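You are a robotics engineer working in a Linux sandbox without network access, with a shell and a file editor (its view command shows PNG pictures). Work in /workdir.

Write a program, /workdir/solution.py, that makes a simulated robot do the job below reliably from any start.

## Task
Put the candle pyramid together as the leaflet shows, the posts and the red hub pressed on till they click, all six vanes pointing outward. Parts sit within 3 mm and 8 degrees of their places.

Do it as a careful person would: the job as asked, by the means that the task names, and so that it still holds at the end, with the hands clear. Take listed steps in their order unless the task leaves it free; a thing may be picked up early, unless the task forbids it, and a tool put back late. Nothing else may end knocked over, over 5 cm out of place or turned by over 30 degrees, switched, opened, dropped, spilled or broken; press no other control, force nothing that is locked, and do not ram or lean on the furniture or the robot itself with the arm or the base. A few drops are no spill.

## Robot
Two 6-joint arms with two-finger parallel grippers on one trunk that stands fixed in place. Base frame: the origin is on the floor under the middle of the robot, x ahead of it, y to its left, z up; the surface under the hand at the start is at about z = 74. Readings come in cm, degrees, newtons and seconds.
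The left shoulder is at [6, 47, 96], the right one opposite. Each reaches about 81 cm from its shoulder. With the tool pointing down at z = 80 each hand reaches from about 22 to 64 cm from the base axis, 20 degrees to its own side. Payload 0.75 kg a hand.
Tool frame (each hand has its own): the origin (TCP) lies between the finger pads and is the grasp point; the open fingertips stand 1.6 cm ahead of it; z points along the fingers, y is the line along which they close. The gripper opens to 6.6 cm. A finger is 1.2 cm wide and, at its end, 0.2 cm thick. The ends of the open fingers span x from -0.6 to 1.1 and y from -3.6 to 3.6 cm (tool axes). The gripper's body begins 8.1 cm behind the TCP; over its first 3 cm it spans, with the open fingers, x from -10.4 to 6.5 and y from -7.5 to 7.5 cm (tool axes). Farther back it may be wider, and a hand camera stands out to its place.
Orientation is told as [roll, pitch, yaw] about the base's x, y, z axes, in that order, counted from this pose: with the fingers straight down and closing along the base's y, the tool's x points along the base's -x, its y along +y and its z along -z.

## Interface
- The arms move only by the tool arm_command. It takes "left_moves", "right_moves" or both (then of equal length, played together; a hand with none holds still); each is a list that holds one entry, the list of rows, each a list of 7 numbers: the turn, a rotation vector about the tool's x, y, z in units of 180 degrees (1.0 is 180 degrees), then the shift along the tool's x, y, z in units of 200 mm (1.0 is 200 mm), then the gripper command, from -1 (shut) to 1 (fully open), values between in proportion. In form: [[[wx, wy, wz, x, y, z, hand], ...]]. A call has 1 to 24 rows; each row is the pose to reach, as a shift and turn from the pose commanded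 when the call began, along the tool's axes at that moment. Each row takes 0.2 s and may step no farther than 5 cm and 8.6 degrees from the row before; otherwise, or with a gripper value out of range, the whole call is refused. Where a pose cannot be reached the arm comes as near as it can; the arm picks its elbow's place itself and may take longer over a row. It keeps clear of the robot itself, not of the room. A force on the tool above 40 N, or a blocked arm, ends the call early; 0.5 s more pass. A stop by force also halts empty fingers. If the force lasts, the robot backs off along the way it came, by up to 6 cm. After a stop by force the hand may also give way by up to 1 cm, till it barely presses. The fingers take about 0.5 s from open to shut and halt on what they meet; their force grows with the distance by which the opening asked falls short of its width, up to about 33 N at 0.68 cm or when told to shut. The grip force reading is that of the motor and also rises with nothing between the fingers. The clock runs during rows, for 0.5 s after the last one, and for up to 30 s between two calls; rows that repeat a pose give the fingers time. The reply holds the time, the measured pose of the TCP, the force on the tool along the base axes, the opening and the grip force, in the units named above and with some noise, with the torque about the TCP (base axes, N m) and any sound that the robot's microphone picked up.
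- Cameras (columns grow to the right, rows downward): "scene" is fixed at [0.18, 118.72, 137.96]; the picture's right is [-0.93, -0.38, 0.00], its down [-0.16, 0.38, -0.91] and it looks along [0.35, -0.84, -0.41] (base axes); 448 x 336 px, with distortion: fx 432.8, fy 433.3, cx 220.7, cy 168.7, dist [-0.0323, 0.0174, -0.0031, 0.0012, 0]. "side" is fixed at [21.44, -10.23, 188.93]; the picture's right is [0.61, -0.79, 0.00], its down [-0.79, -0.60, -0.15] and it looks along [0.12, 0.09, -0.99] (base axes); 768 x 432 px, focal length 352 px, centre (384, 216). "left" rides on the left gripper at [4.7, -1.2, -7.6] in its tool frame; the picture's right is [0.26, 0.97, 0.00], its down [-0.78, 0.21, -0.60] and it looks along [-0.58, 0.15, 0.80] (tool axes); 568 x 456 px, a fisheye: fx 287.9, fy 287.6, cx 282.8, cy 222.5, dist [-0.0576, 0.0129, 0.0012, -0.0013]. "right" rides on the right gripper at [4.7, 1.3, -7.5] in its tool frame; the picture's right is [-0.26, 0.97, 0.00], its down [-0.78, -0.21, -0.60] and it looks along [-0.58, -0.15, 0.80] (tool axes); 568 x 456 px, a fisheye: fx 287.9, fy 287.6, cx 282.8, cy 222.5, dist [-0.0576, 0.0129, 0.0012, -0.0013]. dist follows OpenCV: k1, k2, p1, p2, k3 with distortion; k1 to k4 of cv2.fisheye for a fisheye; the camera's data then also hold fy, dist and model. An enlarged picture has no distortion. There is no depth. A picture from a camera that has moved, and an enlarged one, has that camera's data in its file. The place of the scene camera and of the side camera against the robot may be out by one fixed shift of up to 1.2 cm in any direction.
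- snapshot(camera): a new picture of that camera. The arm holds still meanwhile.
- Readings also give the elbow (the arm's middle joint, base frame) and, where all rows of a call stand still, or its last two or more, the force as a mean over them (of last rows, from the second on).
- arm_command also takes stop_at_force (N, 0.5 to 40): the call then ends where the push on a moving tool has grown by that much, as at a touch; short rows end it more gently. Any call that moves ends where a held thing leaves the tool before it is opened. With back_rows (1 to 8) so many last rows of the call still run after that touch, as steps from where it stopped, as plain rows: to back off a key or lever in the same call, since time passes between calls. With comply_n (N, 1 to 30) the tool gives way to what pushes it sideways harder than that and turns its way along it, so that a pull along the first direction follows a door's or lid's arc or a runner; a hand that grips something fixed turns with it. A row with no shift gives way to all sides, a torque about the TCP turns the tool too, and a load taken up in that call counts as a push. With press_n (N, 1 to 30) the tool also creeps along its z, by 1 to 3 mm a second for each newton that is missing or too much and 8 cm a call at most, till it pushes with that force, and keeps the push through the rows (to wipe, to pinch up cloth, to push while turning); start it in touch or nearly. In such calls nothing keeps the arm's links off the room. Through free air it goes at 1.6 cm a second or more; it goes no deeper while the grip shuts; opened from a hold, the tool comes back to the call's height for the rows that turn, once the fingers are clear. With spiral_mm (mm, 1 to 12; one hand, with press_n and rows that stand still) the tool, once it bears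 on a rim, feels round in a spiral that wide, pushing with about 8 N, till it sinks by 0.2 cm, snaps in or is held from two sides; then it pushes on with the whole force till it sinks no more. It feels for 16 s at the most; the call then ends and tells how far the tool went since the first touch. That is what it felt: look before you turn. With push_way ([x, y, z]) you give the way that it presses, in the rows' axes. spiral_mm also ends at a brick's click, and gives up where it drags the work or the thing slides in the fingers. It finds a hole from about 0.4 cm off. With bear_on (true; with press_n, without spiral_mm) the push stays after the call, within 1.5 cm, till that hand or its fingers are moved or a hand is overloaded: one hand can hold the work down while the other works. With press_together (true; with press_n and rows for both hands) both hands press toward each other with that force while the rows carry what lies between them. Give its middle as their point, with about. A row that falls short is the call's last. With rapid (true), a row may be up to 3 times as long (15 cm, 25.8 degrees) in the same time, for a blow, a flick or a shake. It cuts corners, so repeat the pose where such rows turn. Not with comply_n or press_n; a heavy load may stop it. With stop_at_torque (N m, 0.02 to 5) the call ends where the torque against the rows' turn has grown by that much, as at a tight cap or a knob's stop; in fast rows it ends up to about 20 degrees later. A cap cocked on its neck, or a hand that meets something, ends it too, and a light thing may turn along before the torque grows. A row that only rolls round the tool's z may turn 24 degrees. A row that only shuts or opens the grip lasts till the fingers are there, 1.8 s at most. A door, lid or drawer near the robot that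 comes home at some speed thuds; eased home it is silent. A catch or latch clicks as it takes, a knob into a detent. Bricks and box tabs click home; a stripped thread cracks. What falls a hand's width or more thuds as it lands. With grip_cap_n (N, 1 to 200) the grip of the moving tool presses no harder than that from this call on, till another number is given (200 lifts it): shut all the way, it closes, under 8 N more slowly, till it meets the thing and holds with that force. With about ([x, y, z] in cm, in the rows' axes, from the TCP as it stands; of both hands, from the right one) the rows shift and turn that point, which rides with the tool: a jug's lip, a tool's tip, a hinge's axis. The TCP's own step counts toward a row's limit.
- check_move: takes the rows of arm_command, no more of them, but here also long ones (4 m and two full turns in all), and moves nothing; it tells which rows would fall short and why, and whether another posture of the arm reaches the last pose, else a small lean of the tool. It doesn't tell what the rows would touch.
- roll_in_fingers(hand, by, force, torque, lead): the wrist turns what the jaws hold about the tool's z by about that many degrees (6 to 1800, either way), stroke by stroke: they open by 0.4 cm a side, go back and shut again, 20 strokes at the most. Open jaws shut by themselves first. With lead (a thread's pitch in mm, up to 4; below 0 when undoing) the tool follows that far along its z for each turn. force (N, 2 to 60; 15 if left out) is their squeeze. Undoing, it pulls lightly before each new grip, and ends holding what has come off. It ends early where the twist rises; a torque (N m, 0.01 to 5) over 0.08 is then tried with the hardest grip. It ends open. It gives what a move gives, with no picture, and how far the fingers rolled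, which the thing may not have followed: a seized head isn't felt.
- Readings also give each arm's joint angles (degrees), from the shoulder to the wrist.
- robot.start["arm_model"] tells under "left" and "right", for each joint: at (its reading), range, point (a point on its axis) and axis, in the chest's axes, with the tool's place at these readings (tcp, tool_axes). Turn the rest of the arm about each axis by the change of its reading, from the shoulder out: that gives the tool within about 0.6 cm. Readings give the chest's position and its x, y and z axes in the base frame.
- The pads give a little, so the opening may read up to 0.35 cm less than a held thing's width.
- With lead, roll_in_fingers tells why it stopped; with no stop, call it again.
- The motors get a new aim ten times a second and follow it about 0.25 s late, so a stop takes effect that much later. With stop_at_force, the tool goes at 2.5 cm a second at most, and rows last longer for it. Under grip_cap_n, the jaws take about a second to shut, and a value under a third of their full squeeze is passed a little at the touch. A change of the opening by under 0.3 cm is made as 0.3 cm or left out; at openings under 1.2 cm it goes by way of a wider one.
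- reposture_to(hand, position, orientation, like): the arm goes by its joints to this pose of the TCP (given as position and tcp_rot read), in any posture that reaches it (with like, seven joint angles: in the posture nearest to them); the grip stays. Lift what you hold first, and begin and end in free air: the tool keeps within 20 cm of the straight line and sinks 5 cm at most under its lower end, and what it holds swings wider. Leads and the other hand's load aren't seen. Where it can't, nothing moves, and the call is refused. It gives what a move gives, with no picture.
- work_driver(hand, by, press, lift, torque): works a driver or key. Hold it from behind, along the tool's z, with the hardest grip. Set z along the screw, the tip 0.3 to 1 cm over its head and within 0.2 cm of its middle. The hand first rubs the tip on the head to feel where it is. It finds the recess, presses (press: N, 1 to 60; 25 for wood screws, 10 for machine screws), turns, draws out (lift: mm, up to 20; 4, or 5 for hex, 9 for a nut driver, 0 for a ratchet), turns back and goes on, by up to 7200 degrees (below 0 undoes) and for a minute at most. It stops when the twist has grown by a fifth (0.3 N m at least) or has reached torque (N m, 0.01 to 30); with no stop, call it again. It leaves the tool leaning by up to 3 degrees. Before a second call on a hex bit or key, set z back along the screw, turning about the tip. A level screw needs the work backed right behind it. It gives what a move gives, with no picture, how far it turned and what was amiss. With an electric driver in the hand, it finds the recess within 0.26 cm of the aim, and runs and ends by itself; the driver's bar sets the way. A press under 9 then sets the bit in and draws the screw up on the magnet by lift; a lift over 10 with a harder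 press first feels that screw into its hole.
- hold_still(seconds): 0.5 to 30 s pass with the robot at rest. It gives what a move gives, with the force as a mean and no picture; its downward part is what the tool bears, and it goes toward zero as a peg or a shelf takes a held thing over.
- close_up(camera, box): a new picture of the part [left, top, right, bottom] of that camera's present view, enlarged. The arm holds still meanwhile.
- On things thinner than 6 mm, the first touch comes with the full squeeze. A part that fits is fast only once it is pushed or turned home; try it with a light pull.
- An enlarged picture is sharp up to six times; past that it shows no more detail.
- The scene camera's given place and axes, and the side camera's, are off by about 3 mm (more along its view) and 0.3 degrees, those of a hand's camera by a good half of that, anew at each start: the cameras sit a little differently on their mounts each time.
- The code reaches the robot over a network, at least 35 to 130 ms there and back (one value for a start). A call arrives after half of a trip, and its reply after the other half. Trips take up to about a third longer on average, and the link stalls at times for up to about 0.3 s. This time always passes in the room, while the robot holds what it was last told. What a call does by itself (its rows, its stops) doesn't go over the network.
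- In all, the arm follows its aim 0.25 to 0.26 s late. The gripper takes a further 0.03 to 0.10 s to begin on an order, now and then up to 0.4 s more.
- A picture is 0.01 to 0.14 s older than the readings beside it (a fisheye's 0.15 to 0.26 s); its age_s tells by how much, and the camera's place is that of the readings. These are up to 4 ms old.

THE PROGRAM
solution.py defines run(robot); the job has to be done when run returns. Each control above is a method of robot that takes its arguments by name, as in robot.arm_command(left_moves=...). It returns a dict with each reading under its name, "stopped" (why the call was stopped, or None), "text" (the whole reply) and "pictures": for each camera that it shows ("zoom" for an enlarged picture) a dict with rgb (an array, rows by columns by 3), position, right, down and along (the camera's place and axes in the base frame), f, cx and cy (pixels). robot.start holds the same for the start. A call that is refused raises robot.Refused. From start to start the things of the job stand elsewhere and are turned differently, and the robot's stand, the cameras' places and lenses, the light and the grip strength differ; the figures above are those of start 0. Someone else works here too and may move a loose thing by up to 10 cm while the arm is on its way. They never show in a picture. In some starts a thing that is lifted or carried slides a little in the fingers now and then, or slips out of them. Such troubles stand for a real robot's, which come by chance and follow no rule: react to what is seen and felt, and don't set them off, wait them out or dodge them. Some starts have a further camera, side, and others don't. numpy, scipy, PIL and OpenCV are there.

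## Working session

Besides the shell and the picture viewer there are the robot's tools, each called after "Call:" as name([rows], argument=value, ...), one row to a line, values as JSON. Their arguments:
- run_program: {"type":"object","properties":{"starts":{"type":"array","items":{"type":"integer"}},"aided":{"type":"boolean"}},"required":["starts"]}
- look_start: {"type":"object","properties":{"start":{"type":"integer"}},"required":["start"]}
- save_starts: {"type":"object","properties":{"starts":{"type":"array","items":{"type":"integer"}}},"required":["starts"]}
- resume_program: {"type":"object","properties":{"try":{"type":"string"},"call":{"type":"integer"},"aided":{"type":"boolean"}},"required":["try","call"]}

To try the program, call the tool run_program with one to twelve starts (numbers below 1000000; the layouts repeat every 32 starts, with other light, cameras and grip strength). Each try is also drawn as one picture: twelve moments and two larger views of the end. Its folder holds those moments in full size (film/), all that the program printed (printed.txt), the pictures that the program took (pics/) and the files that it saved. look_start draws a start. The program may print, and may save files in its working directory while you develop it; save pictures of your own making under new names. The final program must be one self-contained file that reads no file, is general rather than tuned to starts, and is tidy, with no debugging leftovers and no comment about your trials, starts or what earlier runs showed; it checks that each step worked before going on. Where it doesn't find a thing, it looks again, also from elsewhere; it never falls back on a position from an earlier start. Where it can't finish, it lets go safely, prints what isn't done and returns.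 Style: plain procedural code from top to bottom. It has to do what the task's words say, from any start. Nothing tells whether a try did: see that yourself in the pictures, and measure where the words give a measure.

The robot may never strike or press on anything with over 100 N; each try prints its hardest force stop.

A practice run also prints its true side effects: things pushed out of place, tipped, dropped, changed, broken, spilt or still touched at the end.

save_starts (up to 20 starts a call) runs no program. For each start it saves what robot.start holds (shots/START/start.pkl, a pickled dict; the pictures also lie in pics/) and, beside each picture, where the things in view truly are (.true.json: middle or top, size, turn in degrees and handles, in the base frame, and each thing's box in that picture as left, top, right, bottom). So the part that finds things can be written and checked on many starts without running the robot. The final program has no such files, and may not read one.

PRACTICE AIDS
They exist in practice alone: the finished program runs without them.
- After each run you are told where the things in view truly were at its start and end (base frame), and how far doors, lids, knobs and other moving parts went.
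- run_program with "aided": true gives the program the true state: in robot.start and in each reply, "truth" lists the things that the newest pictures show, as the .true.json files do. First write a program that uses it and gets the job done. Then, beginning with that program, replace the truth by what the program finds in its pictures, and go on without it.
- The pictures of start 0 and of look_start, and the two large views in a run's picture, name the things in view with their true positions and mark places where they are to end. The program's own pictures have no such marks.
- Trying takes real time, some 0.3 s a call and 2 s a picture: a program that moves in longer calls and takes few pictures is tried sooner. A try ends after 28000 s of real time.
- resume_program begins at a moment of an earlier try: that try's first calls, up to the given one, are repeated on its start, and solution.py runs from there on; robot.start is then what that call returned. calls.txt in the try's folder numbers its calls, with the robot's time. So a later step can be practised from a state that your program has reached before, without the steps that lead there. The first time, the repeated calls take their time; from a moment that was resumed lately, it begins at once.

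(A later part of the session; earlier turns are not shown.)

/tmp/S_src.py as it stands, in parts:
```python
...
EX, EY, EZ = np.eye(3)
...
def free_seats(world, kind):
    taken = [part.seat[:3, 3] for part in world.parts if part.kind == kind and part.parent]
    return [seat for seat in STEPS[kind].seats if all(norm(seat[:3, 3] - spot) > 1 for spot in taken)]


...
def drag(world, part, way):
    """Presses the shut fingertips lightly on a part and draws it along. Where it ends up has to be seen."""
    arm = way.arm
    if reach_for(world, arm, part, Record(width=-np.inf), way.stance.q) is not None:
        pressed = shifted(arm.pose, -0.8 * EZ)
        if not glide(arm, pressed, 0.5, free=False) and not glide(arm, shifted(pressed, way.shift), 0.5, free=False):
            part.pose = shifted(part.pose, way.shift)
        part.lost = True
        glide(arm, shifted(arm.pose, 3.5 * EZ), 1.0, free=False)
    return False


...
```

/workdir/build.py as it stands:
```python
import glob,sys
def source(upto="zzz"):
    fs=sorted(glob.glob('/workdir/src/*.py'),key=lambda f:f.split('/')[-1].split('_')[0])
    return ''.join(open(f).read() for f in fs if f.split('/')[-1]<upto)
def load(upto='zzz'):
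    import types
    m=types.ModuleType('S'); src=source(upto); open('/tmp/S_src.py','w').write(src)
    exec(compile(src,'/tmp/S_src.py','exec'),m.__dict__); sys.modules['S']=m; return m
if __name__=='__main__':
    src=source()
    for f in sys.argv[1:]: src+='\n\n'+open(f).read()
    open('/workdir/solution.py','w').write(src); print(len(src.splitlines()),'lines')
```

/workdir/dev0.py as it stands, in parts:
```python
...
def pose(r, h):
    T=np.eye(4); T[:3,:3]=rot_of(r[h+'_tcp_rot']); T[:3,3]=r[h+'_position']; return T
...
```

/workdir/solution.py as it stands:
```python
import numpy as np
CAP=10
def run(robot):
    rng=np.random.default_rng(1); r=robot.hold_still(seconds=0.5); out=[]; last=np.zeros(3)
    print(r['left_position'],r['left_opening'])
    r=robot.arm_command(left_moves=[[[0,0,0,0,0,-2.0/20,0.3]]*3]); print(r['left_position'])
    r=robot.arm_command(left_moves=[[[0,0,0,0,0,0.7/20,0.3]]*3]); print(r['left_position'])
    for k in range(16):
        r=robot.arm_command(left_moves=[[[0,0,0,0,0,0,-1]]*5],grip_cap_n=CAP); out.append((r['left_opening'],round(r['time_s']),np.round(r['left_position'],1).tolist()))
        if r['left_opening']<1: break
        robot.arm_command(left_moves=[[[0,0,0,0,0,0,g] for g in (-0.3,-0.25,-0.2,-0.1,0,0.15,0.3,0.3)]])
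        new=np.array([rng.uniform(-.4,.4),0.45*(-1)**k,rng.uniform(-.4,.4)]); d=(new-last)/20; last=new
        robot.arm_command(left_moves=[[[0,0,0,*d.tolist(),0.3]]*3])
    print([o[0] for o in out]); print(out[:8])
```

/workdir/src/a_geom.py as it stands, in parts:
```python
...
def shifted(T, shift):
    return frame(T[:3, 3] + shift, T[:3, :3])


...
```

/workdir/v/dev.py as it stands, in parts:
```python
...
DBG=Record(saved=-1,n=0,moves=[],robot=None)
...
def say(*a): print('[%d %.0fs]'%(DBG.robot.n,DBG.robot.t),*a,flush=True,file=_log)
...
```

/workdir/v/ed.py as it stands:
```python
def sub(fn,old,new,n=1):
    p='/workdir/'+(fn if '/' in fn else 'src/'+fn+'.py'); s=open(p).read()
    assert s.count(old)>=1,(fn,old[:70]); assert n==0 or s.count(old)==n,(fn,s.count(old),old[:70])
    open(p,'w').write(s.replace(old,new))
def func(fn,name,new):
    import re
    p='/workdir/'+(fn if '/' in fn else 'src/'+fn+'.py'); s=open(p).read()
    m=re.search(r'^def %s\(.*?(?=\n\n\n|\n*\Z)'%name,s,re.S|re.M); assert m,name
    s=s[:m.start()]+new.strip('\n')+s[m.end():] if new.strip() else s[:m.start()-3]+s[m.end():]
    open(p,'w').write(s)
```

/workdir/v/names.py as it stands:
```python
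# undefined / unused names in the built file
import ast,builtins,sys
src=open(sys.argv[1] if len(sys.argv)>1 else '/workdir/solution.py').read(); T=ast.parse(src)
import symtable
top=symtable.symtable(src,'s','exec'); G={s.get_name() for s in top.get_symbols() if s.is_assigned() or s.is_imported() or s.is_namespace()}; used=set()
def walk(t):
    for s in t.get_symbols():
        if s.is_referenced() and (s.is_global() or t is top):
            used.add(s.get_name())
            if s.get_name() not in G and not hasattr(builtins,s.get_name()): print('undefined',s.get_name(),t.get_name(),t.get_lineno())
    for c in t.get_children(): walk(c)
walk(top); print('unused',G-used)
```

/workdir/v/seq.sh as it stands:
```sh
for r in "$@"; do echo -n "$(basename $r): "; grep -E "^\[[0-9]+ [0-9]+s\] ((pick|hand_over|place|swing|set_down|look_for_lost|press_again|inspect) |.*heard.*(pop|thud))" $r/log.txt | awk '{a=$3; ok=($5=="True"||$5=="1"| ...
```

```bash
cd /workdir && cat > /tmp/e.py <<'E'
from ed import *
sub('k_do','''"""Presses the shut fingertips lightly on a part and draws it along. Where it ends up has to be seen."""''','''"""Presses the shut fingers lightly on a part and draws it along. Where it ends up has to be seen."""''')
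sub('k_do','pressed = shifted(arm.pose, -0.8 * EZ)','pressed = shifted(arm.pose, -1.4 * EZ)')
E
./py /tmp/e.py; cat > v/x3.py <<'E'
_glide=glide
def glide(arm,T,pace,free=True):
    r=_glide(arm,T,pace,free)
    if not free and arm.opening<0.05: say('    glide',r,T[:3,3],arm.pose[:3,3],arm.force)
    return r
DBG.stop=lambda world: not free_seats(world,'vane')
E
python3 build.py v/dev.py v/x3.py
```

```text
2736 lines
```

Call:
resume_program(try="042_start85", call=705)

```text
start 85: the program ran to its end; ended at 1454 s after 120 calls; force stops 0; side effects: none; picture: runs/050_start85/film.png
truly, at the start (base frame, cm): pyramid base middle [47.0, -2.3, 75.9], turned 0.0 degrees; turntable middle [58.6, 16.9, 83.8], turned 162.0 degrees; fir tree middle [47.1, 17.8, 77.4], turned -45.0 degrees; candle middle [33.5, -31.3, 77.7], turned -90.0 degrees; fir tree middle [31.8, -4.6, 77.4], turned -68.0 degrees; candle middle [33.5, -36.8, 77.7], turned -90.0 degrees; fir tree middle [43.6, 33.2, 77.4], turned 77.0 degrees; candle middle [33.5, -42.3, 77.7], turned -90.0 degrees; three-armed crown middle [57.5, 33.8, 75.3], turned 9.0 degrees; vane middle [45.0, -23.2, 76.3], turned -90.0 degrees; vane middle [63.9, -1.4, 75.1], turned 91.0 degrees; vane middle [57.1, -26.5, 75.2], turned 4.0 degrees; vane middle [65.8, -42.0, 75.1], turned -37.0 degrees; vane middle [39.2, -40.1, 75.1], turned -114.0 degrees; vane middle [48.8, -34.9, 75.5], turned 26.0 degrees; post middle [36.0, 36.7, 82.4], turned -90.0 degrees
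truly, at the end (base frame, cm): pyramid base middle [47.1, -2.2, 75.9], turned 0.0 degrees; turntable middle [47.1, -2.3, 85.2], turned -129.0 degrees; fir tree middle [50.4, -2.8, 80.8], turned 69.0 degrees; candle middle [33.5, -31.3, 77.7], turned -90.0 degrees; fir tree middle [45.0, -4.9, 80.8], turned 52.0 degrees; candle middle [33.5, -36.8, 77.7], turned -90.0 degrees; fir tree middle [45.9, 0.8, 80.8], turned -129.0 degrees; candle middle [33.5, -42.3, 77.7], turned -90.0 degrees; three-armed crown middle [48.8, -2.3, 91.2], turned 0.0 degrees; vane middle [50.4, 4.0, 95.9], turned 62.0 degrees; vane middle [43.3, 3.8, 95.9], turned 122.0 degrees; vane middle [50.9, -8.3, 95.9], turned -58.0 degrees; vane middle [43.8, -8.6, 95.9], turned -118.0 degrees; vane middle [40.0, -2.6, 95.9], turned -178.0 degrees; vane middle [54.2, -2.0, 95.9], turned 2.0 degrees; post middle [43.5, -8.5, 83.3], turned -104.0 degrees
restored /workdir/runs/042_start85/ck_705_1211.9.pkl 0.29 1213.1
stopped by request at 15 parts
```

```bash
cd /workdir; r=$(ls -d runs/*_start85 | tail -1); grep -v "push\|seat\|amiss" $r/log.txt | cut -c1-170 | head -70
```

```text
[706 1213s] next_way == vane cost 14.7 drag by 0 right [-1.5 -2.6  0. ] (1s)
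[710 1232s]   d1 fit vane r 0.80 n211 turn [ 0.1 -1.7 -0.1] shift [ 0.06 -0.01  0.07] 0.0s
[712 1234s]   d2 fit vane r 0.76 n318 turn [ 0.1 -0.5 -0.3] shift [-0.01 -0.02  0.01] 0.1s
[714 1237s]   settle [-12.   8.  -4.] [-5. -4.  5.] -> [-7. -2. -6.] [ 2.  2. -1.]
[715 1239s]     glide None [64.18 -5.07 75.78] [64.32 -4.85 76.6 ] [-4.1 -2.8  7.7]
[716 1242s]     glide None [62.68 -7.67 75.78] [62.67 -6.98 76.69] [ 4.5  4.2 -0.7]
[717 1244s]     glide None [62.67 -6.98 80.19] [62.57 -7.21 79.58] [ 3.4  3.4 -6.5]
[717 1244s] drag vane False open [2.48, 0.0] clicks 4 (41s)
[727 1266s]   d3 fit base r 0.63 n897 turn [-0.3  0.4  0.2] shift [ 0.11 -0.02 -0.02] 0.3s
[727 1266s]   d4 fit post r 0.67 n643 turn [-0.4  0.   0. ] shift [0.11 0.06 0.12] 0.2s
[727 1266s]   d5 fit crown r 0.80 n429 turn [-0.3 -0.2 -0.6] shift [0.03 0.09 0.05] 0.1s
[727 1266s]   d6 fit vane r 0.72 n747 turn [ 3.8 -9.9  2.2] shift [-0.14  0.41  0.04] 0.2s
[727 1266s]   d7 fit vane r 0.85 n311 turn [-2.9  2.7 -0.3] shift [ 0.16 -0.43  0.05] 0.1s
[727 1266s] take_stock True views 4  (0s)
[727 1266s] look_for_lost parts 25 (35s)
[727 1266s] next_way == vane cost 12.5 drag by 0 right [-1.81 -6.76  0.  ] (1s)
[730 1282s]   d8 fit vane r 0.83 n173 turn [ 0.5 -3.5  0.4] shift [-0.03  0.01 -0.09] 0.0s
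[732 1284s]   d9 fit vane r 0.81 n294 turn [-0.1 -0.2 -0.1] shift [ 0.   -0.01 -0.01] 0.1s
[733 1286s]   settle [ 3. -1. -7.] [-7. -4.  3.] -> [ 3. -1. -7.] [-7. -4.  3.]
[734 1288s]     glide None [62.66 -7.   75.32] [63.12 -6.75 76.54] [-4.7 -2.9  8. ]
[735 1293s]     glide None [ 60.85 -13.76  75.32] [ 60.84 -12.52  76.83] [4.1 5.5 2. ]
[736 1296s]     glide None [ 60.84 -12.52  80.33] [ 60.81 -12.72  79.88] [ 4.3  3.9 -5.5]
[736 1296s] drag vane False open [2.48, 0.0] clicks 4 (43s)
[744 1312s]   d10 fit tree r 0.75 n165 turn [ 0.3 -0.9  0. ] shift [-0.82 -0.35 -0.06] 0.1s
[744 1312s]   d11 fit tree r 0.74 n143 turn [-0.7  0.1  0. ] shift [ 0.8  -0.52 -0.12] 0.1s
[744 1312s]   d12 fit post r 0.71 n328 turn [-0.6 -0.3  0. ] shift [0.07 0.31 0.07] 0.1s
[744 1312s]   d13 fit vane r 0.77 n702 turn [-0.2  0.7  5.5] shift [-0.33  1.12  0.1 ] 0.2s
[744 1312s]   d14 fit vane r 0.83 n343 turn [ 0.9  2.7 -0.8] shift [-0.1   0.02  0.06] 0.1s
[744 1312s]   d15 fit vane r 0.65 n300 turn [ 1.3 -2.9  0.2] shift [0.11 0.09 0.03] 0.1s
[744 1312s] take_stock True views 4  (1s)
[744 1312s] look_for_lost parts 25 (29s)
[744 1312s] next_way == vane cost 18.9 pick by 120 right tilt 44 w1.1/1.1 at [ 61. -13.] (4s)
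[746 1322s]   d16 fit hub r 0.56 n323 turn [-0.2  0.2 -0.3] shift [-0.1   0.11  0.09] 0.5s
[748 1324s]   d17 fit hub r 0.54 n615 turn [-0.2  0.1 -0.1] shift [ 0.02 -0.01  0.07] 0.3s
[751 1329s]   settle [  7. -12.  38.] [2. 2. 2.] -> [ 3. -1.  8.] [3. 5. 3.]
[755 1338s]   d18 fit hub r 0.62 n343 turn [-0.4 -0.  -6.1] shift [ 0.07 -0.05  0.11] 0.4s
[755 1338s] swing hub 120 True (42s)
[755 1338s] next_way == vane cost 16.5 pick by 0 right tilt 30 w1.5/0.2 at [ 61. -13.] (3s)
[758 1352s]   d19 fit vane r 0.88 n219 turn [ 0.1 -0.5 -0.3] shift [-0.05 -0.1   0.05] 0.0s
[760 1354s]   d20 fit vane r 0.87 n424 turn [ 0.4 -0.1 -0. ] shift [-0.    0.01  0.01] 0.0s
[764 1359s]   settle [ -8.   8. -22.] [-10.  -7.   2.] -> [-13.   2. -10.] [12.  6. -1.]
[765 1361s]     shut 200 0.07 32.9
[766 1363s] pick vane True open [2.48, 0.07] clicks 4 (35s)
[767 1363s]   d21 fit vane r 0.86 n33 turn [-1.6 -0.9  0.7] shift [-0.1   0.23  0.09] 0.1s
[767 1363s] next_way == vane cost 4.3 pass by 0 w1.2 (0s)
[772 1382s]   d22 fit vane l 0.81 n141 turn [-0.2 -3.  -1.6] shift [ 0.18 -0.34  0.15] 0.1s
[774 1384s]   d23 fit vane l 0.63 n273 turn [-0.3 -1.1  1.3] shift [ 0.47 -0.07  0.24] 0.1s
[775 1385s]   settle [-8. -2.  5.] [ 7. -4. -3.] -> [-8. -2.  5.] [ 7. -4. -3.]
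[776 1387s]     shut 200 1.13 32.7
[778 1392s] hand_over vane True open [1.13, 1.68] clicks 4 (40s)
[779 1392s]   d24 fit vane l 0.83 n121 turn [ 1.1 -0.8 -2.5] shift [-0.3  -0.2  -0.12] 0.0s
[779 1392s] next_way == vane cost 0.6 place by 0 tilt 27 (0s)
[825 1454s] sits_well vane True (2s)
[825 1454s] place vane True open [2.48, 6.6] clicks 4 (144s)
```

```bash
cd /workdir && python3 build.py v/dev.py && python3 v/names.py; tar czf /tmp/bak/src_1130.tgz src v/*.py; rm -f STOP
```

```text
2728 lines
undefined patch restore 2643
unused {'MEETING_SPOTS', 'run'}
```

Call:
run_program(starts=[70,71,72,74,75,76,77,78,79,98,100,105])

```text
start 70: the program ran to its end; ended at 1597 s after 858 calls; force stops 0; side effects: none; picture: runs/051_start70/film.png
truly, at the start (base frame, cm): pyramid base middle [42.8, -6.1, 75.9], turned -3.0 degrees; turntable middle [50.0, 13.2, 84.2], turned -90.0 degrees; fir tree middle [24.1, 10.4, 77.4], turned 75.0 degrees; candle middle [28.5, -36.3, 77.7], turned -90.0 degrees; fir tree middle [36.7, 22.6, 77.4], turned -61.0 degrees; candle middle [28.5, -41.8, 77.7], turned -90.0 degrees; fir tree middle [25.2, 0.6, 77.4], turned -150.0 degrees; candle middle [28.5, -47.3, 77.7], turned -90.0 degrees; three-armed crown middle [47.6, 29.7, 75.3], turned 2.0 degrees; vane middle [40.0, -28.2, 76.3], turned -90.0 degrees; vane middle [47.0, -28.2, 76.3], turned -90.0 degrees; vane middle [34.2, -42.3, 75.1], turned -107.0 degrees; vane middle [63.9, -31.3, 75.1], turned 13.0 degrees; vane middle [63.1, -44.6, 75.1], turned 57.0 degrees; vane middle [49.9, -47.8, 75.3], turned 125.0 degrees; post middle [31.0, 31.7, 82.4], turned -90.0 degrees
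truly, at the end (base frame, cm): pyramid base middle [42.8, -6.2, 75.9], turned -4.0 degrees; turntable middle [42.8, -6.2, 85.2], turned 12.0 degrees; fir tree middle [40.6, -3.8, 80.8], turned -156.0 degrees; candle middle [47.7, 1.1, 80.2], turned 85.0 degrees; fir tree middle [41.7, -9.4, 80.8], turned 139.0 degrees; candle middle [46.7, -14.1, 80.2], turned -164.0 degrees; fir tree middle [46.0, -5.5, 80.8], turned -79.0 degrees; candle middle [34.0, -5.6, 80.2], turned 87.0 degrees; three-armed crown middle [41.8, -7.7, 91.2], turned -124.0 degrees; vane middle [48.9, -10.0, 95.9], turned -32.0 degrees; vane middle [49.1, -2.8, 95.9], turned 28.0 degrees; vane middle [43.0, 0.9, 95.9], turned 88.0 degrees; vane middle [36.5, -9.6, 95.9], turned -152.0 degrees; vane middle [36.7, -2.4, 95.9], turned 148.0 degrees; vane middle [42.6, -13.4, 95.9], turned -92.0 degrees; post middle [38.8, -12.2, 83.3], turned -78.0 degrees
The pyramid is put together.

start 71: the program ran to its end; ended at 1645 s after 845 calls; force stops 0; side effects: none; picture: runs/051_start71/film.png
truly, at the start (base frame, cm): pyramid base middle [43.4, -2.1, 75.9], turned 179.0 degrees; turntable middle [49.0, 15.8, 83.3], turned 90.0 degrees; fir tree middle [57.9, 5.0, 77.4], turned -166.0 degrees; candle middle [33.5, -31.3, 77.7], turned -90.0 degrees; fir tree middle [41.0, 40.0, 77.4], turned -117.0 degrees; candle middle [33.5, -36.8, 77.7], turned -90.0 degrees; fir tree middle [29.7, 32.6, 77.4], turned 28.0 degrees; candle middle [33.5, -42.3, 77.7], turned -90.0 degrees; three-armed crown middle [67.0, 34.9, 75.3], turned 126.0 degrees; vane middle [45.0, -23.2, 76.3], turned -90.0 degrees; vane middle [52.0, -23.2, 76.3], turned -90.0 degrees; vane middle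 [59.0, -23.2, 76.3], turned -90.0 degrees; vane middle [38.8, -41.9, 75.1], turned -117.0 degrees; vane middle [29.8, -41.3, 75.3], turned -99.0 degrees; vane middle [62.0, -35.8, 75.3], turned 165.0 degrees; post middle [36.0, 36.7, 82.4], turned -90.0 degrees
truly, at the end (base frame, cm): pyramid base middle [42.9, -1.1, 75.9], turned 150.0 degrees; turntable middle [42.8, -1.1, 85.2], turned 31.0 degrees; fir tree middle [39.9, 0.5, 80.8], turned 170.0 degrees; candle middle [35.3, -5.5, 80.2], turned 1.0 degrees; fir tree middle [45.6, 0.6, 80.8], turned 143.0 degrees; candle middle [50.5, -5.5, 80.2], turned 150.0 degrees; fir tree middle [42.9, -4.5, 80.8], turned -80.0 degrees; candle middle [42.9, 7.7, 80.2], turned 66.0 degrees; three-armed crown middle [41.3, -0.3, 91.2], turned 150.0 degrees; vane middle [40.4, 5.6, 95.9], turned 109.0 degrees; vane middle [35.8, 0.2, 95.9], turned 169.0 degrees; vane middle [38.2, -6.6, 95.9], turned -131.0 degrees; vane middle [45.2, -7.9, 95.9], turned -71.0 degrees; vane middle [47.5, 4.3, 95.9], turned 49.0 degrees; vane middle [49.9, -2.4, 95.9], turned -11.0 degrees; post middle [49.1, 2.5, 83.3], turned -135.0 degrees
The pyramid is put together.

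start 72: the program ran to its end; ended at 2205 s after 1112 calls; force stops 0; side effects: none; picture: runs/051_start72/film.png
truly, at the start (base frame, cm): pyramid base middle [42.0, -7.3, 75.9], turned 0.0 degrees; turntable middle [45.5, 11.6, 83.8], turned 14.0 degrees; fir tree middle [22.1, 19.5, 77.4], turned 155.0 degrees; candle middle [28.5, -36.3, 77.7], turned -90.0 degrees; fir tree middle [24.4, 26.5, 77.4], turned 38.0 degrees; candle middle [28.5, -41.8, 77.7], turned -90.0 degrees; fir tree middle [27.4, -3.2, 77.4], turned -51.0 degrees; candle middle [28.5, -47.3, 77.7], turned -90.0 degrees; three-armed crown middle [62.9, 28.3, 75.3], turned 20.0 degrees; vane middle [23.9, -39.3, 75.1], turned -96.0 degrees; vane middle [42.1, -24.6, 75.4], turned -121.0 degrees; vane middle [36.5, -35.5, 75.1], turned 172.0 degrees; vane middle [36.8, -43.9, 75.3], turned -80.0 degrees; vane middle [49.0, -46.7, 75.1], turned -109.0 degrees; vane middle [55.9, -32.5, 75.1], turned 45.0 degrees; post middle [31.0, 31.7, 82.4], turned -90.0 degrees
truly, at the end (base frame, cm): pyramid base middle [41.6, -7.1, 75.9], turned -1.0 degrees; turntable middle [41.5, -7.1, 85.2], turned 145.0 degrees; fir tree middle [44.5, -5.7, 80.8], turned -129.0 degrees; candle middle [46.1, 0.4, 80.2], turned -92.0 degrees; fir tree middle [38.8, -5.2, 80.8], turned 82.0 degrees; candle middle [32.7, -7.0, 80.2], turned -41.0 degrees; fir tree middle [41.2, -10.4, 80.8], turned 158.0 degrees; candle middle [45.9, -14.8, 80.2], turned -172.0 degrees; three-armed crown middle [43.3, -7.1, 91.2], turned -1.0 degrees; vane middle [46.6, -12.1, 95.9], turned -44.0 degrees; vane middle [39.8, -14.0, 95.9], turned -104.0 degrees; vane middle [34.6, -9.0, 95.9],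 turned -164.0 degrees; vane middle [48.4, -5.2, 95.9], turned 16.0 degrees; vane middle [36.4, -2.1, 95.9], turned 136.0 degrees; vane middle [43.3, -0.2, 95.9], turned 76.0 degrees; post middle [48.8, -7.2, 83.3], turned -166.0 degrees
The pyramid is put together.

start 74: the program ran to its end; ended at 1617 s after 876 calls; force stops 0; side effects: none; picture: runs/051_start74/film.png
truly, at the start (base frame, cm): pyramid base middle [49.4, -0.4, 75.9], turned 1.0 degrees; turntable middle [55.0, 18.3, 84.2], turned -90.0 degrees; fir tree middle [37.3, 20.1, 77.4], turned 140.0 degrees; candle middle [33.5, -31.3, 77.7], turned -90.0 degrees; fir tree middle [30.4, 8.1, 77.4], turned 113.0 degrees; candle middle [33.5, -36.8, 77.7], turned -90.0 degrees; fir tree middle [43.2, 32.1, 77.4], turned -110.0 degrees; candle middle [33.5, -42.3, 77.7], turned -90.0 degrees; three-armed crown middle [67.3, 35.5, 75.3], turned 175.0 degrees; vane middle [44.7, -23.3, 75.5], turned 85.0 degrees; vane middle [52.0, -23.2, 76.3], turned -90.0 degrees; vane middle [59.0, -23.2, 76.3], turned -90.0 degrees; vane middle [49.5, -43.0, 75.3], turned 137.0 degrees; vane middle [41.5, -30.8, 75.3], turned -18.0 degrees; vane middle [61.0, -31.0, 75.2], turned 180.0 degrees; post middle [36.0, 36.7, 82.4], turned -90.0 degrees
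truly, at the end (base frame, cm): pyramid base middle [49.4, -0.5, 75.9], turned 1.0 degrees; turntable middle [49.4, -0.5, 85.2], turned -69.0 degrees; fir tree middle [46.1, 0.0, 80.8], turned 86.0 degrees; candle middle [40.6, -0.7, 80.2], turned 12.0 degrees; fir tree middle [50.6, -3.6, 80.8], turned 119.0 degrees; candle middle [53.6, 7.2, 80.2], turned -170.0 degrees; fir tree middle [51.5, 2.1, 80.8], turned -59.0 degrees; candle middle [54.0, -8.1, 80.2], turned 172.0 degrees; three-armed crown middle [48.4, 1.0, 91.2], turned 121.0 degrees; vane middle [43.0, -3.6, 95.9], turned -154.0 degrees; vane middle [48.9, -7.6, 95.9], turned -94.0 degrees; vane middle [55.3, -4.5, 95.9], turned -34.0 degrees; vane middle [43.4, 3.5, 95.9], turned 146.0 degrees; vane middle [49.9, 6.6, 95.9], turned 86.0 degrees; vane middle [55.8, 2.6, 95.9], turned 26.0 degrees; post middle [46.0, -6.8, 83.3], turned -118.0 degrees
The pyramid is put together.

start 75: the program ran to its end; ended at 1040 s after 633 calls; force stops 0; side effects: pyramid tree1 is still touched; picture: runs/051_start75/film.png
truly, at the start (base frame, cm): pyramid base middle [42.0, -7.3, 75.9], turned 0.0 degrees; turntable middle [56.4, 12.7, 83.3], turned 147.0 degrees; fir tree middle [25.0, 35.5, 77.4], turned 172.0 degrees; candle middle [28.5, -36.3, 77.7], turned -90.0 degrees; fir tree middle [25.6, 30.3, 77.4], turned -82.0 degrees; candle middle [28.5, -41.8, 77.7], turned -90.0 degrees; fir tree middle [23.7, -5.0, 77.4], turned -145.0 degrees; candle middle [28.5, -47.3, 77.7], turned -90.0 degrees; three-armed crown middle [59.2, 29.4, 75.3], turned 113.0 degrees; vane middle [44.8, -31.5, 75.1], turned -18.0 degrees; vane middle [65.3, -39.2, 75.1], turned -23.0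 degrees; vane middle [57.6, -32.4, 75.1], turned -22.0 degrees; vane middle [37.3, -38.4, 75.6], turned -32.0 degrees; vane middle [55.9, -47.0, 75.1], turned -101.0 degrees; vane middle [46.5, -52.7, 75.1], turned -112.0 degrees; post middle [31.0, 31.7, 82.4], turned -90.0 degrees
truly, at the end (base frame, cm): pyramid base middle [42.0, -7.3, 75.9], turned 0.0 degrees; turntable middle [42.0, -7.3, 85.2], turned -140.0 degrees; fir tree middle [39.5, -9.4, 80.8], turned -26.0 degrees; candle middle [28.5, -36.3, 77.7], turned -90.0 degrees; fir tree middle [41.9, -4.9, 84.9], turned 173.0 degrees; candle middle [28.5, -41.8, 77.7], turned -90.0 degrees; fir tree middle [45.1, -8.5, 80.8], turned 63.0 degrees; candle middle [28.5, -47.3, 77.7], turned -90.0 degrees; three-armed crown middle [59.2, 29.4, 75.3], turned 113.0 degrees; vane middle [44.8, -31.5, 75.1], turned -18.0 degrees; vane middle [65.3, -39.2, 75.1], turned -23.0 degrees; vane middle [57.6, -32.4, 75.1], turned -22.0 degrees; vane middle [37.3, -38.4, 75.6], turned -32.0 degrees; vane middle [55.9, -47.0, 75.1], turned -101.0 degrees; vane middle [46.5, -52.7, 75.1], turned -112.0 degrees; post middle [31.0, 31.7, 82.4], turned -90.0 degrees
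stopped by request at 3 parts

start 76: the program ran to its end; ended at 1984 s after 1106 calls; force stops 4, the hardest at 40 N; side effects: none; picture: runs/051_start76/film.png
truly, at the start (base frame, cm): pyramid base middle [52.8, 2.8, 75.9], turned 1.0 degrees; turntable middle [60.0, 23.2, 84.2], turned -90.0 degrees; fir tree middle [35.7, 39.0, 77.4], turned 155.0 degrees; candle middle [38.5, -26.3, 77.7], turned -90.0 degrees; fir tree middle [35.4, 29.9, 77.4], turned -86.0 degrees; candle middle [38.5, -31.8, 77.7], turned -90.0 degrees; fir tree middle [37.9, -0.1, 77.4], turned 161.0 degrees; candle middle [38.5, -37.3, 77.7], turned -90.0 degrees; three-armed crown middle [53.4, 41.9, 75.3], turned 158.0 degrees; vane middle [50.1, -21.5, 75.1], turned 55.0 degrees; vane middle [72.3, -22.1, 75.1], turned -120.0 degrees; vane middle [56.6, -12.0, 75.2], turned -179.0 degrees; vane middle [50.3, -43.7, 75.1], turned -111.0 degrees; vane middle [44.4, -32.9, 75.1], turned -107.0 degrees; vane middle [64.0, -32.7, 76.3], turned -90.0 degrees; post middle [41.0, 41.7, 82.4], turned -90.0 degrees
truly, at the end (base frame, cm): pyramid base middle [52.8, 2.9, 75.9], turned 1.0 degrees; turntable middle [52.8, 2.9, 85.2], turned 114.0 degrees; fir tree middle [50.9, 0.2, 80.8], turned -83.0 degrees; candle middle [57.3, -4.7, 80.2], turned 21.0 degrees; fir tree middle [51.4, 5.9, 80.8], turned 175.0 degrees; candle middle [57.1, 10.5, 80.2], turned 51.0 degrees; fir tree middle [56.1, 2.6, 80.8], turned 39.0 degrees; candle middle [44.0, 2.8, 80.2], turned -110.0 degrees; three-armed crown middle [51.9, 4.4, 91.2], turned 121.0 degrees; vane middle [53.4, -4.2, 95.9], turned -86.0 degrees; vane middle [46.9, -1.1, 95.9], turned -146.0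 degrees; vane middle [52.2, 10.0, 95.9], turned 94.0 degrees; vane middle [59.2, -0.2, 95.9], turned -26.0 degrees; vane middle [46.3, 6.0, 95.9], turned 154.0 degrees; vane middle [58.7, 6.9, 95.9], turned 34.0 degrees; post middle [49.1, 9.1, 83.3], turned -120.0 degrees
The pyramid is put together.

start 77: the program ran to its end; ended at 1801 s after 946 calls; force stops 0; side effects: none; picture: runs/051_start77/film.png
truly, at the start (base frame, cm): pyramid base middle [45.7, -7.3, 75.9], turned 1.0 degrees; turntable middle [42.8, 12.6, 83.8], turned -104.0 degrees; fir tree middle [39.4, 27.5, 77.4], turned 151.0 degrees; candle middle [28.5, -36.3, 77.7], turned -90.0 degrees; fir tree middle [25.2, 18.6, 77.4], turned -87.0 degrees; candle middle [28.5, -41.8, 77.7], turned -90.0 degrees; fir tree middle [32.4, 7.2, 77.4], turned 90.0 degrees; candle middle [28.5, -47.3, 77.7], turned -90.0 degrees; three-armed crown middle [57.5, 33.0, 75.3], turned 11.0 degrees; vane middle [46.5, -32.1, 75.1], turned -114.0 degrees; vane middle [26.6, 0.8, 75.1], turned 82.0 degrees; vane middle [54.2, -25.3, 75.5], turned 60.0 degrees; vane middle [35.4, -39.6, 75.1], turned 41.0 degrees; vane middle [64.8, -44.4, 75.1], turned -131.0 degrees; vane middle [50.4, -47.5, 75.1], turned 93.0 degrees; post middle [31.0, 31.7, 82.4], turned -90.0 degrees
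truly, at the end (base frame, cm): pyramid base middle [45.6, -7.2, 75.9], turned 0.0 degrees; turntable middle [45.6, -7.3, 85.2], turned 82.0 degrees; fir tree middle [48.2, -9.4, 80.8], turned 86.0 degrees; candle middle [36.8, -7.3, 80.2], turned -169.0 degrees; fir tree middle [42.6, -8.5, 80.8], turned -140.0 degrees; candle middle [50.0, 0.4, 80.2], turned -129.0 degrees; fir tree middle [46.2, -4.0, 80.8], turned -116.0 degrees; candle middle [50.1, -14.8, 80.2], turned -150.0 degrees; three-armed crown middle [44.8, -8.7, 91.2], turned -120.0 degrees; vane middle [39.9, -11.6, 95.9], turned -143.0 degrees; vane middle [52.2, -10.1, 95.9], turned -23.0 degrees; vane middle [51.3, -3.0, 95.9], turned 37.0 degrees; vane middle [44.8, -0.2, 95.9], turned 97.0 degrees; vane middle [46.5, -14.4, 95.9], turned -83.0 degrees; vane middle [39.0, -4.5, 95.9], turned 157.0 degrees; post middle [42.0, -1.0, 83.3], turned -134.0 degrees
The pyramid is put together.

start 78: the program ran to its end; ended at 1876 s after 1079 calls; force stops 0; side effects: none; picture: runs/051_start78/film.png
truly, at the start (base frame, cm): pyramid base middle [49.8, -0.5, 75.9], turned 2.0 degrees; turntable middle [55.0, 18.2, 84.2], turned -90.0 degrees; fir tree middle [41.0, 33.7, 77.4], turned 19.0 degrees; candle middle [33.5, -31.3, 77.7], turned -90.0 degrees; fir tree middle [41.2, 41.0, 77.4], turned -159.0 degrees; candle middle [33.5, -36.8, 77.7], turned -90.0 degrees; fir tree middle [29.6, 25.7, 77.4], turned 180.0 degrees; candle middle [33.5, -42.3, 77.7], turned -90.0 degrees; three-armed crown middle [58.6, 35.8, 75.3], turned -108.0 degrees; vane middle [40.8, -42.6, 75.1], turned -62.0 degrees; vane middle [71.2, -38.6, 75.1], turned 65.0 degrees; vane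 middle [55.3, -22.1, 75.6], turned 24.0 degrees; vane middle [28.4, -33.5, 75.1], turned 61.0 degrees; vane middle [52.0, -37.7, 76.3], turned -90.0 degrees; vane middle [59.0, -37.7, 76.3], turned -90.0 degrees; post middle [36.0, 36.7, 82.4], turned -90.0 degrees
truly, at the end (base frame, cm): pyramid base middle [49.9, -0.5, 75.9], turned 1.0 degrees; turntable middle [49.9, -0.6, 85.2], turned 23.0 degrees; fir tree middle [53.0, 0.7, 80.8], turned -34.0 degrees; candle middle [41.2, -0.8, 80.2], turned 41.0 degrees; fir tree middle [49.5, -3.9, 80.8], turned -35.0 degrees; candle middle [54.6, -8.1, 80.2], turned 62.0 degrees; fir tree middle [47.3, 1.4, 80.8], turned 139.0 degrees; candle middle [54.1, 7.2, 80.2], turned -9.0 degrees; three-armed crown middle [49.1, -2.1, 91.2], turned -118.0 degrees; vane middle [53.4, -6.8, 95.9], turned -61.0 degrees; vane middle [46.2, -6.7, 95.9], turned -121.0 degrees; vane middle [46.5, 5.7, 95.9], turned 119.0 degrees; vane middle [42.8, -0.5, 95.9], turned 179.0 degrees; vane middle [57.1, -0.7, 95.9], turned -1.0 degrees; vane middle [53.6, 5.6, 95.9], turned 59.0 degrees; post middle [57.1, -0.3, 83.3], turned -89.0 degrees
The pyramid is put together.

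start 79: the program ran to its end; ended at 1638 s after 942 calls; force stops 0; side effects: none; picture: runs/051_start79/film.png
truly, at the start (base frame, cm): pyramid base middle [48.4, -2.3, 75.9], turned -2.0 degrees; turntable middle [62.2, 17.9, 83.3], turned -84.0 degrees; fir tree middle [29.5, 41.4, 77.4], turned 0.0 degrees; candle middle [33.5, -31.3, 77.7], turned -90.0 degrees; fir tree middle [48.1, 22.3, 77.4], turned -89.0 degrees; candle middle [33.5, -36.8, 77.7], turned -90.0 degrees; fir tree middle [29.9, 11.1, 77.4], turned -25.0 degrees; candle middle [33.5, -42.3, 77.7], turned -90.0 degrees; three-armed crown middle [49.6, 35.3, 75.3], turned 67.0 degrees; vane middle [31.3, -5.8, 75.3], turned -81.0 degrees; vane middle [52.9, -20.3, 75.4], turned -125.0 degrees; vane middle [73.8, -38.4, 75.1], turned -68.0 degrees; vane middle [41.9, -42.4, 75.3], turned -27.0 degrees; vane middle [53.1, -42.3, 75.1], turned 30.0 degrees; vane middle [64.4, -42.4, 75.3], turned 69.0 degrees; post middle [36.0, 36.7, 82.4], turned -90.0 degrees
truly, at the end (base frame, cm): pyramid base middle [48.4, -2.4, 75.9], turned -3.0 degrees; turntable middle [48.4, -2.4, 85.2], turned -159.0 degrees; fir tree middle [50.9, -4.6, 80.8], turned -98.0 degrees; candle middle [39.6, -2.0, 80.2], turned 37.0 degrees; fir tree middle [48.9, 0.8, 80.8], turned -78.0 degrees; candle middle [52.4, -10.2, 80.2], turned 169.0 degrees; fir tree middle [45.3, -3.6, 80.8], turned -86.0 degrees; candle middle [53.1, 5.0, 80.2], turned -13.0 degrees; three-armed crown middle [47.6, -1.0, 91.2], turned 117.0 degrees; vane middle [45.8, 4.2, 95.9], turned 111.0 degrees; vane middle [41.3, -1.3, 95.9], turned 171.0 degrees; vane middle [43.9, -8.0, 95.9], turned -129.0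 degrees; vane middle [55.4, -3.5, 95.9], turned -9.0 degrees; vane middle [52.8, 3.1, 95.9], turned 51.0 degrees; vane middle [50.9, -9.1, 95.9], turned -69.0 degrees; post middle [55.6, -2.8, 83.3], turned -93.0 degrees
The pyramid is put together.

start 98: the program ran to its end; ended at 1750 s after 869 calls; force stops 0; side effects: none; picture: runs/051_start98/film.png
truly, at the start (base frame, cm): pyramid base middle [52.5, -8.3, 75.9], turned -4.0 degrees; turntable middle [55.0, 13.3, 84.2], turned -90.0 degrees; fir tree middle [29.8, 6.4, 77.4], turned -22.0 degrees; candle middle [33.5, -36.3, 77.7], turned -90.0 degrees; fir tree middle [43.2, 24.1, 77.4], turned 67.0 degrees; candle middle [33.5, -41.8, 77.7], turned -90.0 degrees; fir tree middle [29.5, 19.5, 77.4], turned 30.0 degrees; candle middle [33.5, -47.3, 77.7], turned -90.0 degrees; three-armed crown middle [66.3, 29.5, 75.3], turned -12.0 degrees; vane middle [53.1, -31.8, 75.1], turned -151.0 degrees; vane middle [57.1, -25.7, 75.5], turned 8.0 degrees; vane middle [40.4, -42.7, 75.1], turned -80.0 degrees; vane middle [32.2, -15.7, 75.1], turned 36.0 degrees; vane middle [32.3, -51.9, 75.1], turned 166.0 degrees; vane middle [70.3, -36.5, 75.1], turned -99.0 degrees; post middle [36.0, 31.7, 82.4], turned -90.0 degrees
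truly, at the end (base frame, cm): pyramid base middle [52.5, -8.2, 75.9], turned -4.0 degrees; turntable middle [52.4, -8.2, 85.2], turned -150.0 degrees; fir tree middle [52.4, -4.9, 80.8], turned -138.0 degrees; candle middle [33.5, -36.3, 77.7], turned -90.0 degrees; fir tree middle [55.3, -9.9, 80.8], turned 3.0 degrees; candle middle [33.5, -41.8, 77.7], turned -90.0 degrees; fir tree middle [49.5, -9.9, 80.8], turned -35.0 degrees; candle middle [33.5, -47.3, 77.7], turned -90.0 degrees; three-armed crown middle [54.1, -8.4, 91.2], turned -4.0 degrees; vane middle [48.3, -2.4, 95.9], turned 125.0 degrees; vane middle [45.3, -8.6, 96.0], turned -178.0 degrees; vane middle [40.4, -42.7, 75.1], turned -80.0 degrees; vane middle [51.6, 28.6, 75.1], turned 152.0 degrees; vane middle [55.4, -1.7, 95.9], turned 65.0 degrees; vane middle [56.5, -14.1, 95.9], turned -55.0 degrees; post middle [48.4, -14.2, 83.3], turned -177.0 degrees
stopped by request at 13 parts

start 100: the program ran to its end; ended at 1651 s after 866 calls; force stops 0; side effects: none; picture: runs/051_start100/film.png
truly, at the start (base frame, cm): pyramid base middle [41.8, -5.5, 75.9], turned -6.0 degrees; turntable middle [50.0, 13.3, 84.2], turned -90.0 degrees; fir tree middle [25.9, -4.0, 77.4], turned -149.0 degrees; candle middle [28.5, -36.3, 77.7], turned -90.0 degrees; fir tree middle [27.5, 12.3, 78.0], turned -5.0 degrees; candle middle [28.5, -41.8, 77.7], turned -90.0 degrees; fir tree middle [25.9, 4.7, 77.4], turned 76.0 degrees; candle middle [28.5, -47.3, 77.7], turned -90.0 degrees; three-armed crown middle [52.6, 30.1, 75.3], turned 87.0 degrees; vane middle [35.1, -28.8, 75.1], turned 90.0 degrees; vane middle [47.0, -28.2, 76.3], turned -90.0 degrees; vane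 middle [54.0, -24.2, 75.4], turned 66.0 degrees; vane middle [40.0, -42.7, 76.3], turned -90.0 degrees; vane middle [50.6, -50.8, 75.1], turned 171.0 degrees; vane middle [53.3, -41.0, 75.5], turned 103.0 degrees; post middle [31.0, 31.7, 82.4], turned -90.0 degrees
truly, at the end (base frame, cm): pyramid base middle [41.9, -5.6, 75.9], turned -6.0 degrees; turntable middle [41.9, -5.6, 85.2], turned -24.0 degrees; fir tree middle [44.9, -7.0, 80.8], turned -108.0 degrees; candle middle [33.1, -4.7, 80.2], turned -146.0 degrees; fir tree middle [39.2, -7.6, 80.8], turned -43.0 degrees; candle middle [47.0, 1.6, 80.2], turned -79.0 degrees; fir tree middle [41.6, -2.3, 80.8], turned -132.0 degrees; candle middle [45.5, -13.6, 80.2], turned -134.0 degrees; three-armed crown middle [41.1, -4.0, 91.2], turned 114.0 degrees; vane middle [41.1, 1.5, 95.9], turned 96.0 degrees; vane middle [48.4, -8.5, 95.9], turned -24.0 degrees; vane middle [42.6, -12.7, 95.9], turned -84.0 degrees; vane middle [47.7, -1.4, 95.9], turned 36.0 degrees; vane middle [36.1, -9.8, 95.9], turned -144.0 degrees; vane middle [35.4, -2.7, 95.9], turned 156.0 degrees; post middle [49.0, -6.3, 83.3], turned -155.0 degrees
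The pyramid is put together.

start 105: the program ran to its end; ended at 1715 s after 948 calls; force stops 0; side effects: none; picture: runs/051_start105/film.png
truly, at the start (base frame, cm): pyramid base middle [44.9, 2.5, 75.9], turned 8.0 degrees; turntable middle [60.0, 23.3, 84.2], turned -90.0 degrees; fir tree middle [62.4, 12.4, 77.4], turned -84.0 degrees; candle middle [38.5, -26.3, 77.7], turned -90.0 degrees; fir tree middle [32.2, 26.5, 77.4], turned 43.0 degrees; candle middle [38.5, -31.8, 77.7], turned -90.0 degrees; fir tree middle [64.4, -0.7, 77.4], turned -140.0 degrees; candle middle [38.5, -37.3, 77.7], turned -90.0 degrees; three-armed crown middle [53.0, 40.2, 75.3], turned 102.0 degrees; vane middle [41.0, -43.6, 75.1], turned -171.0 degrees; vane middle [55.5, -18.4, 75.5], turned 60.0 degrees; vane middle [64.3, -11.4, 75.5], turned -96.0 degrees; vane middle [50.0, -32.7, 76.3], turned -90.0 degrees; vane middle [74.0, -25.7, 75.1], turned 93.0 degrees; vane middle [70.0, -37.0, 75.1], turned 43.0 degrees; post middle [41.0, 41.7, 82.4], turned -90.0 degrees
truly, at the end (base frame, cm): pyramid base middle [44.9, 2.6, 75.9], turned 9.0 degrees; turntable middle [44.9, 2.6, 85.2], turned 160.0 degrees; fir tree middle [41.8, 3.8, 80.8], turned -143.0 degrees; candle middle [48.1, 10.8, 80.2], turned -45.0 degrees; fir tree middle [47.4, 4.8, 80.8], turned -7.0 degrees; candle middle [50.4, -4.2, 80.2], turned -41.0 degrees; fir tree middle [45.5, -0.6, 80.8], turned -139.0 degrees; candle middle [36.2, 1.3, 80.2], turned -92.0 degrees; three-armed crown middle [43.8, 4.0, 91.2], turned 129.0 degrees; vane middle [51.4, 5.6, 95.9], turned 24.0 degrees; vane middle [38.4, -0.3, 95.9], turned -156.0 degrees; vane middle [50.7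, -1.5, 95.9], turned -36.0 degrees; vane middle [39.1, 6.8, 95.9], turned 144.0 degrees; vane middle [44.2, -4.5, 95.9], turned -96.0 degrees; vane middle [45.6, 9.8, 95.9], turned 84.0 degrees; post middle [40.4, 8.2, 83.3], turned -83.0 degrees
The pyramid is put together.
```

```bash
cd /workdir; v/seq.sh runs/051_start*
```

```text
051_start100: p TU p TR p TR p TR p PO p PO p PO p CR p HU p VA p h h VA p VA p VA p h VA sw p h VA p CA p CA p se781 LOOK793 p h CA in 
051_start105: p TU p TR p TR p TR p PO pr!256 p PO p PO p CR p HU p VA p h h VA p h VA sw p h h VA LOOK613 sw p h VA LOOK686 sw p h h h h VA p CA p CA p se870 LOOK879 p h CA in 
051_start70: p TU p TR p TR p TR p PO p PO p PO p CR p HU p VA p VA p h VA sw p h VA sw p h VA sw p h VA p CA!717 CA p CA p se783 LOOK793 p h CA in 
051_start71: sw p TU p TR p TR p TR p PO p PO p PO p CR p HU p VA p VA sw p VA p h VA sw p h VA sw p h h VA p CA p CA p se768 LOOK778 p h CA in 
051_start72: p TU p TR p se156 LOOK242 p TR p se287 LOOK296 p sw TR p PO pr!415 p PO p PO p CR p HU p VA p h VA sw p h VA sw p h VA sw p h VA sw p h h h h VA p CA p CA p se1029 LOOK1041 p h CA in 
051_start74: p TU p TR p TR sw p TR p PO p PO p PO p CR p HU p h h VA p VA p h VA sw p VA sw p VA sw sw p h VA p CA!698 CA p CA p h h se802 LOOK813 p CA in 
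051_start75: p TU p LOOK242 p TR p TR sw p!333 p TR!414 TR!487 TR!560 TR!633 
051_start76: p TU p TR p TR sw p TR p!332 p PO p PO p PO p CR p HU p VA!523 LOOK534 p VA!548 VA!551 VA p h h h VA p h!669 h!672 h VA!688 h h h h h h VA sw p h VA sw sw p VA sw sw p h VA p CA p CA p h CA in 
051_start77: p TU p TR p TR sw p TR p PO p PO p PO p CR p HU p VA p h VA p h VA sw p h VA sw p h VA sw p!716 LOOK725 p!737 LOOK746 p h VA p CA p CA p h h h CA in 
051_start78: p TU p TR p TR p sw TR p PO p PO p PO p CR p HU p VA p VA p h h sw sw h h VA!616 VA!622 VA!628 VA!634 VA!640 se646 LOOK656 p h VA sw p h VA sw sw p!795 LOOK806 sw p h h VA sw p h h VA p CA p CA p h CA in 
051_start79: p TU p TR p TR sw p TR p PO p PO p PO p CR p HU p h VA p h VA p h VA!518 VA!524 sw!525 sw!526 sw!527 sw!528 h h VA sw p h h h VA sw p h VA sw sw p h h VA p CA p CA p h CA in 
051_start98: p TU p TR p TR sw p TR p PO p PO p h PO p CR p HU p h h VA sw p h h VA p h h VA p h h sw VA sw p!702 p!711 p!717 p!727 p!736 p!742 p!751 p!760 p!769 p!778 p!787 p!795 p h sw!831 sw!841 sw!851 se857 LOOK869 
```

```bash
cd /workdir && v/L 051_start75 300 490 | cut -c1-165 | head -90
```

```text
[301 586s]   d34 amiss tree 0.77/392 0.74/84 [-7.  8.] h 36 lean 1.2
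[305 590s]   d35 amiss tree 0.79/384 0.74/79 [-10.   1.] h 1 lean 0.7
[308 594s]   d36 amiss tree 0.79/473 0.81/100 [12. 12.] h -1 lean 0.4
[308 594s] sits_well tree True (2s)
[308 594s] place tree True open [3.66, 6.6] clicks 0 (67s)
[308 594s] next_way == tree cost 9.8 pick by 120 left tilt 24 w2.3/2.3 at [26. 30.] (5s)
[314 618s]   d37 fit turntable r 0.67 n504 turn [ 0.3 -0.1  0.3] shift [-0.18  0.09 -0.05] 0.2s
[316 621s]   d38 fit turntable r 0.68 n968 turn [ 0.3 -0.   0. ] shift [-0.   -0.02 -0.04] 0.2s
[317 623s]   settle [-5.  4. -4.] [-0. -1.  1.] -> [-5.  4. -4.] [-0. -1.  1.]
[318 625s]     shut 200 0.4 26.8
[323 637s]   d39 fit turntable r 0.72 n497 turn [ 0.4  0.1 -2.9] shift [ 0.02  0.05 -0.02] 1.3s
[323 637s] swing turntable 120 True (66s)
[323 637s] next_way == tree cost 6.3 pick by 0 left tilt 24 w2.3/2.3 at [26. 30.] (5s)
[326 648s]   d40 fit tree l 0.53 n79 turn [ 0.2 -0.2 -0. ] shift [0.1  0.04 0.18] 0.1s
[328 650s]   d41 fit tree l 0.41 n164 turn [-0.3 -0.8  0. ] shift [ 0.01 -0.01  0.03] 0.2s
[332 655s]   settle [  43.   17. -116.] [-1.  0.  2.] -> [  49.    9. -107.] [0. 2. 2.]
[333 657s] pick tree False open [4.26, 1.78] clicks 0 (26s)
[333 657s] next_way == tree cost 7.0 pick by 0 left tilt 25 w2.3/2.3 at [26. 30.] (7s)
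[335 665s]   d42 fit tree l 0.52 n84 turn [ 0.2  0.5 -0. ] shift [ 0.02 -0.06  0.14] 0.1s
[337 667s]   d43 fit tree l 0.55 n167 turn [-0.1  0.1 -0. ] shift [ 0.    0.01 -0.01] 0.1s
[341 673s]   settle [ 50.  -6. -48.] [-4.  2.  4.] -> [ 45.  -3. -50.] [ 1.  1. -0.]
[342 676s]     shut 10 2.14 8.3
[343 678s] pick tree True open [2.12, 1.78] clicks 0 (27s)
[344 678s]   d44 fit tree l 0.59 n69 turn [-2.3  1.1  0.1] shift [ 0.16  0.1  -0.04] 0.1s
[344 678s] next_way == tree cost 1.1 place by 0 tilt 24 (0s)
[353 704s]   d46 seat tree 2 0.76/468 [ 64. -74. 392.] [-0.3  1.2  0. ]
[356 707s]   d48 seat tree 2 0.76/463 [ 67. -76. 331.] [ 0.   0.4 -0. ]
[365 719s]   d49 amiss tree 0.76/459 0.82/108 [ 60. -75.] h 272 lean 0.2
[368 721s]   d51 seat tree 2 0.76/466 [ 46. -74. 337.] [-0.1  0.4 -0. ]
[377 732s]   d52 amiss tree 0.76/465 0.83/106 [  60. -106.] h 274 lean 1.4
[380 735s]   d54 seat tree 2 0.76/468 [ 58. -77. 347.] [-0.6  0.1  0. ]
[389 746s]   d55 amiss tree 0.75/468 0.78/108 [ 59. -72.] h 282 lean 0.8
[392 748s]   d57 seat tree 2 0.76/468 [ 34. -67. 371.] [ 0.4  0.1 -0. ]
[401 760s]   d58 amiss tree 0.77/465 0.81/109 [  61. -104.] h 272 lean 1.4
[404 762s]   d60 seat tree 2 0.76/469 [ 50. -65. 360.] [-0.   0.5 -0. ]
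[413 774s]   d61 amiss tree 0.76/469 0.83/108 [  58. -100.] h 282 lean 1.3
[414 776s] place tree False open [2.12, 6.6] clicks 0 (183s)
[415 776s]   d62 fit tree l 0.55 n75 turn [0.3 0.6 0. ] shift [ 0.02 -0.02  0.05] 0.1s
[415 776s] next_way == tree cost 1.9 place by 0 tilt 24 (0s)
[426 792s]   d64 seat tree 2 0.75/469 [  28. -111.  422.] [-0.5  0.3  0. ]
[429 796s]   d66 seat tree 2 0.76/469 [  63. -121.  450.] [-0.9 -0.   0. ]
[438 808s]   d67 amiss tree 0.76/469 0.80/117 [ 69. -95.] h 325 lean 1.4
[441 811s]   d69 seat tree 2 0.75/469 [  46. -105.  408.] [-0.8 -0.3  0. ]
[450 822s]   d70 amiss tree 0.75/468 0.80/118 [ 73. -83.] h 281 lean 1.8
[453 825s]   d72 seat tree 2 0.76/468 [ 32. -66. 407.] [ 0.3 -0.1 -0. ]
[462 836s]   d73 amiss tree 0.75/464 0.77/118 [ 91. -96.] h 262 lean 2.2
[465 839s]   d75 seat tree 2 0.75/468 [ 31. -60. 312.] [0.2 0.4 0. ]
[474 850s]   d76 amiss tree 0.76/468 0.79/118 [ 56. -99.] h 295 lean 1.1
[477 852s]   d78 seat tree 2 0.76/469 [ 40. -92. 392.] [-1.2  0.5  0. ]
[486 864s]   d79 amiss tree 0.76/467 0.80/120 [  54. -110.] h 277 lean 1.2
[487 866s] place tree False open [2.12, 6.6] clicks 0 (141s)
[488 866s]   d80 fit tree l 0.58 n76 turn [0.8 0.  0.1] shift [ 0.03 -0.1   0.15] 0.1s
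[488 866s] next_way == tree cost 2.7 place by 0 tilt 25 (0s)
```

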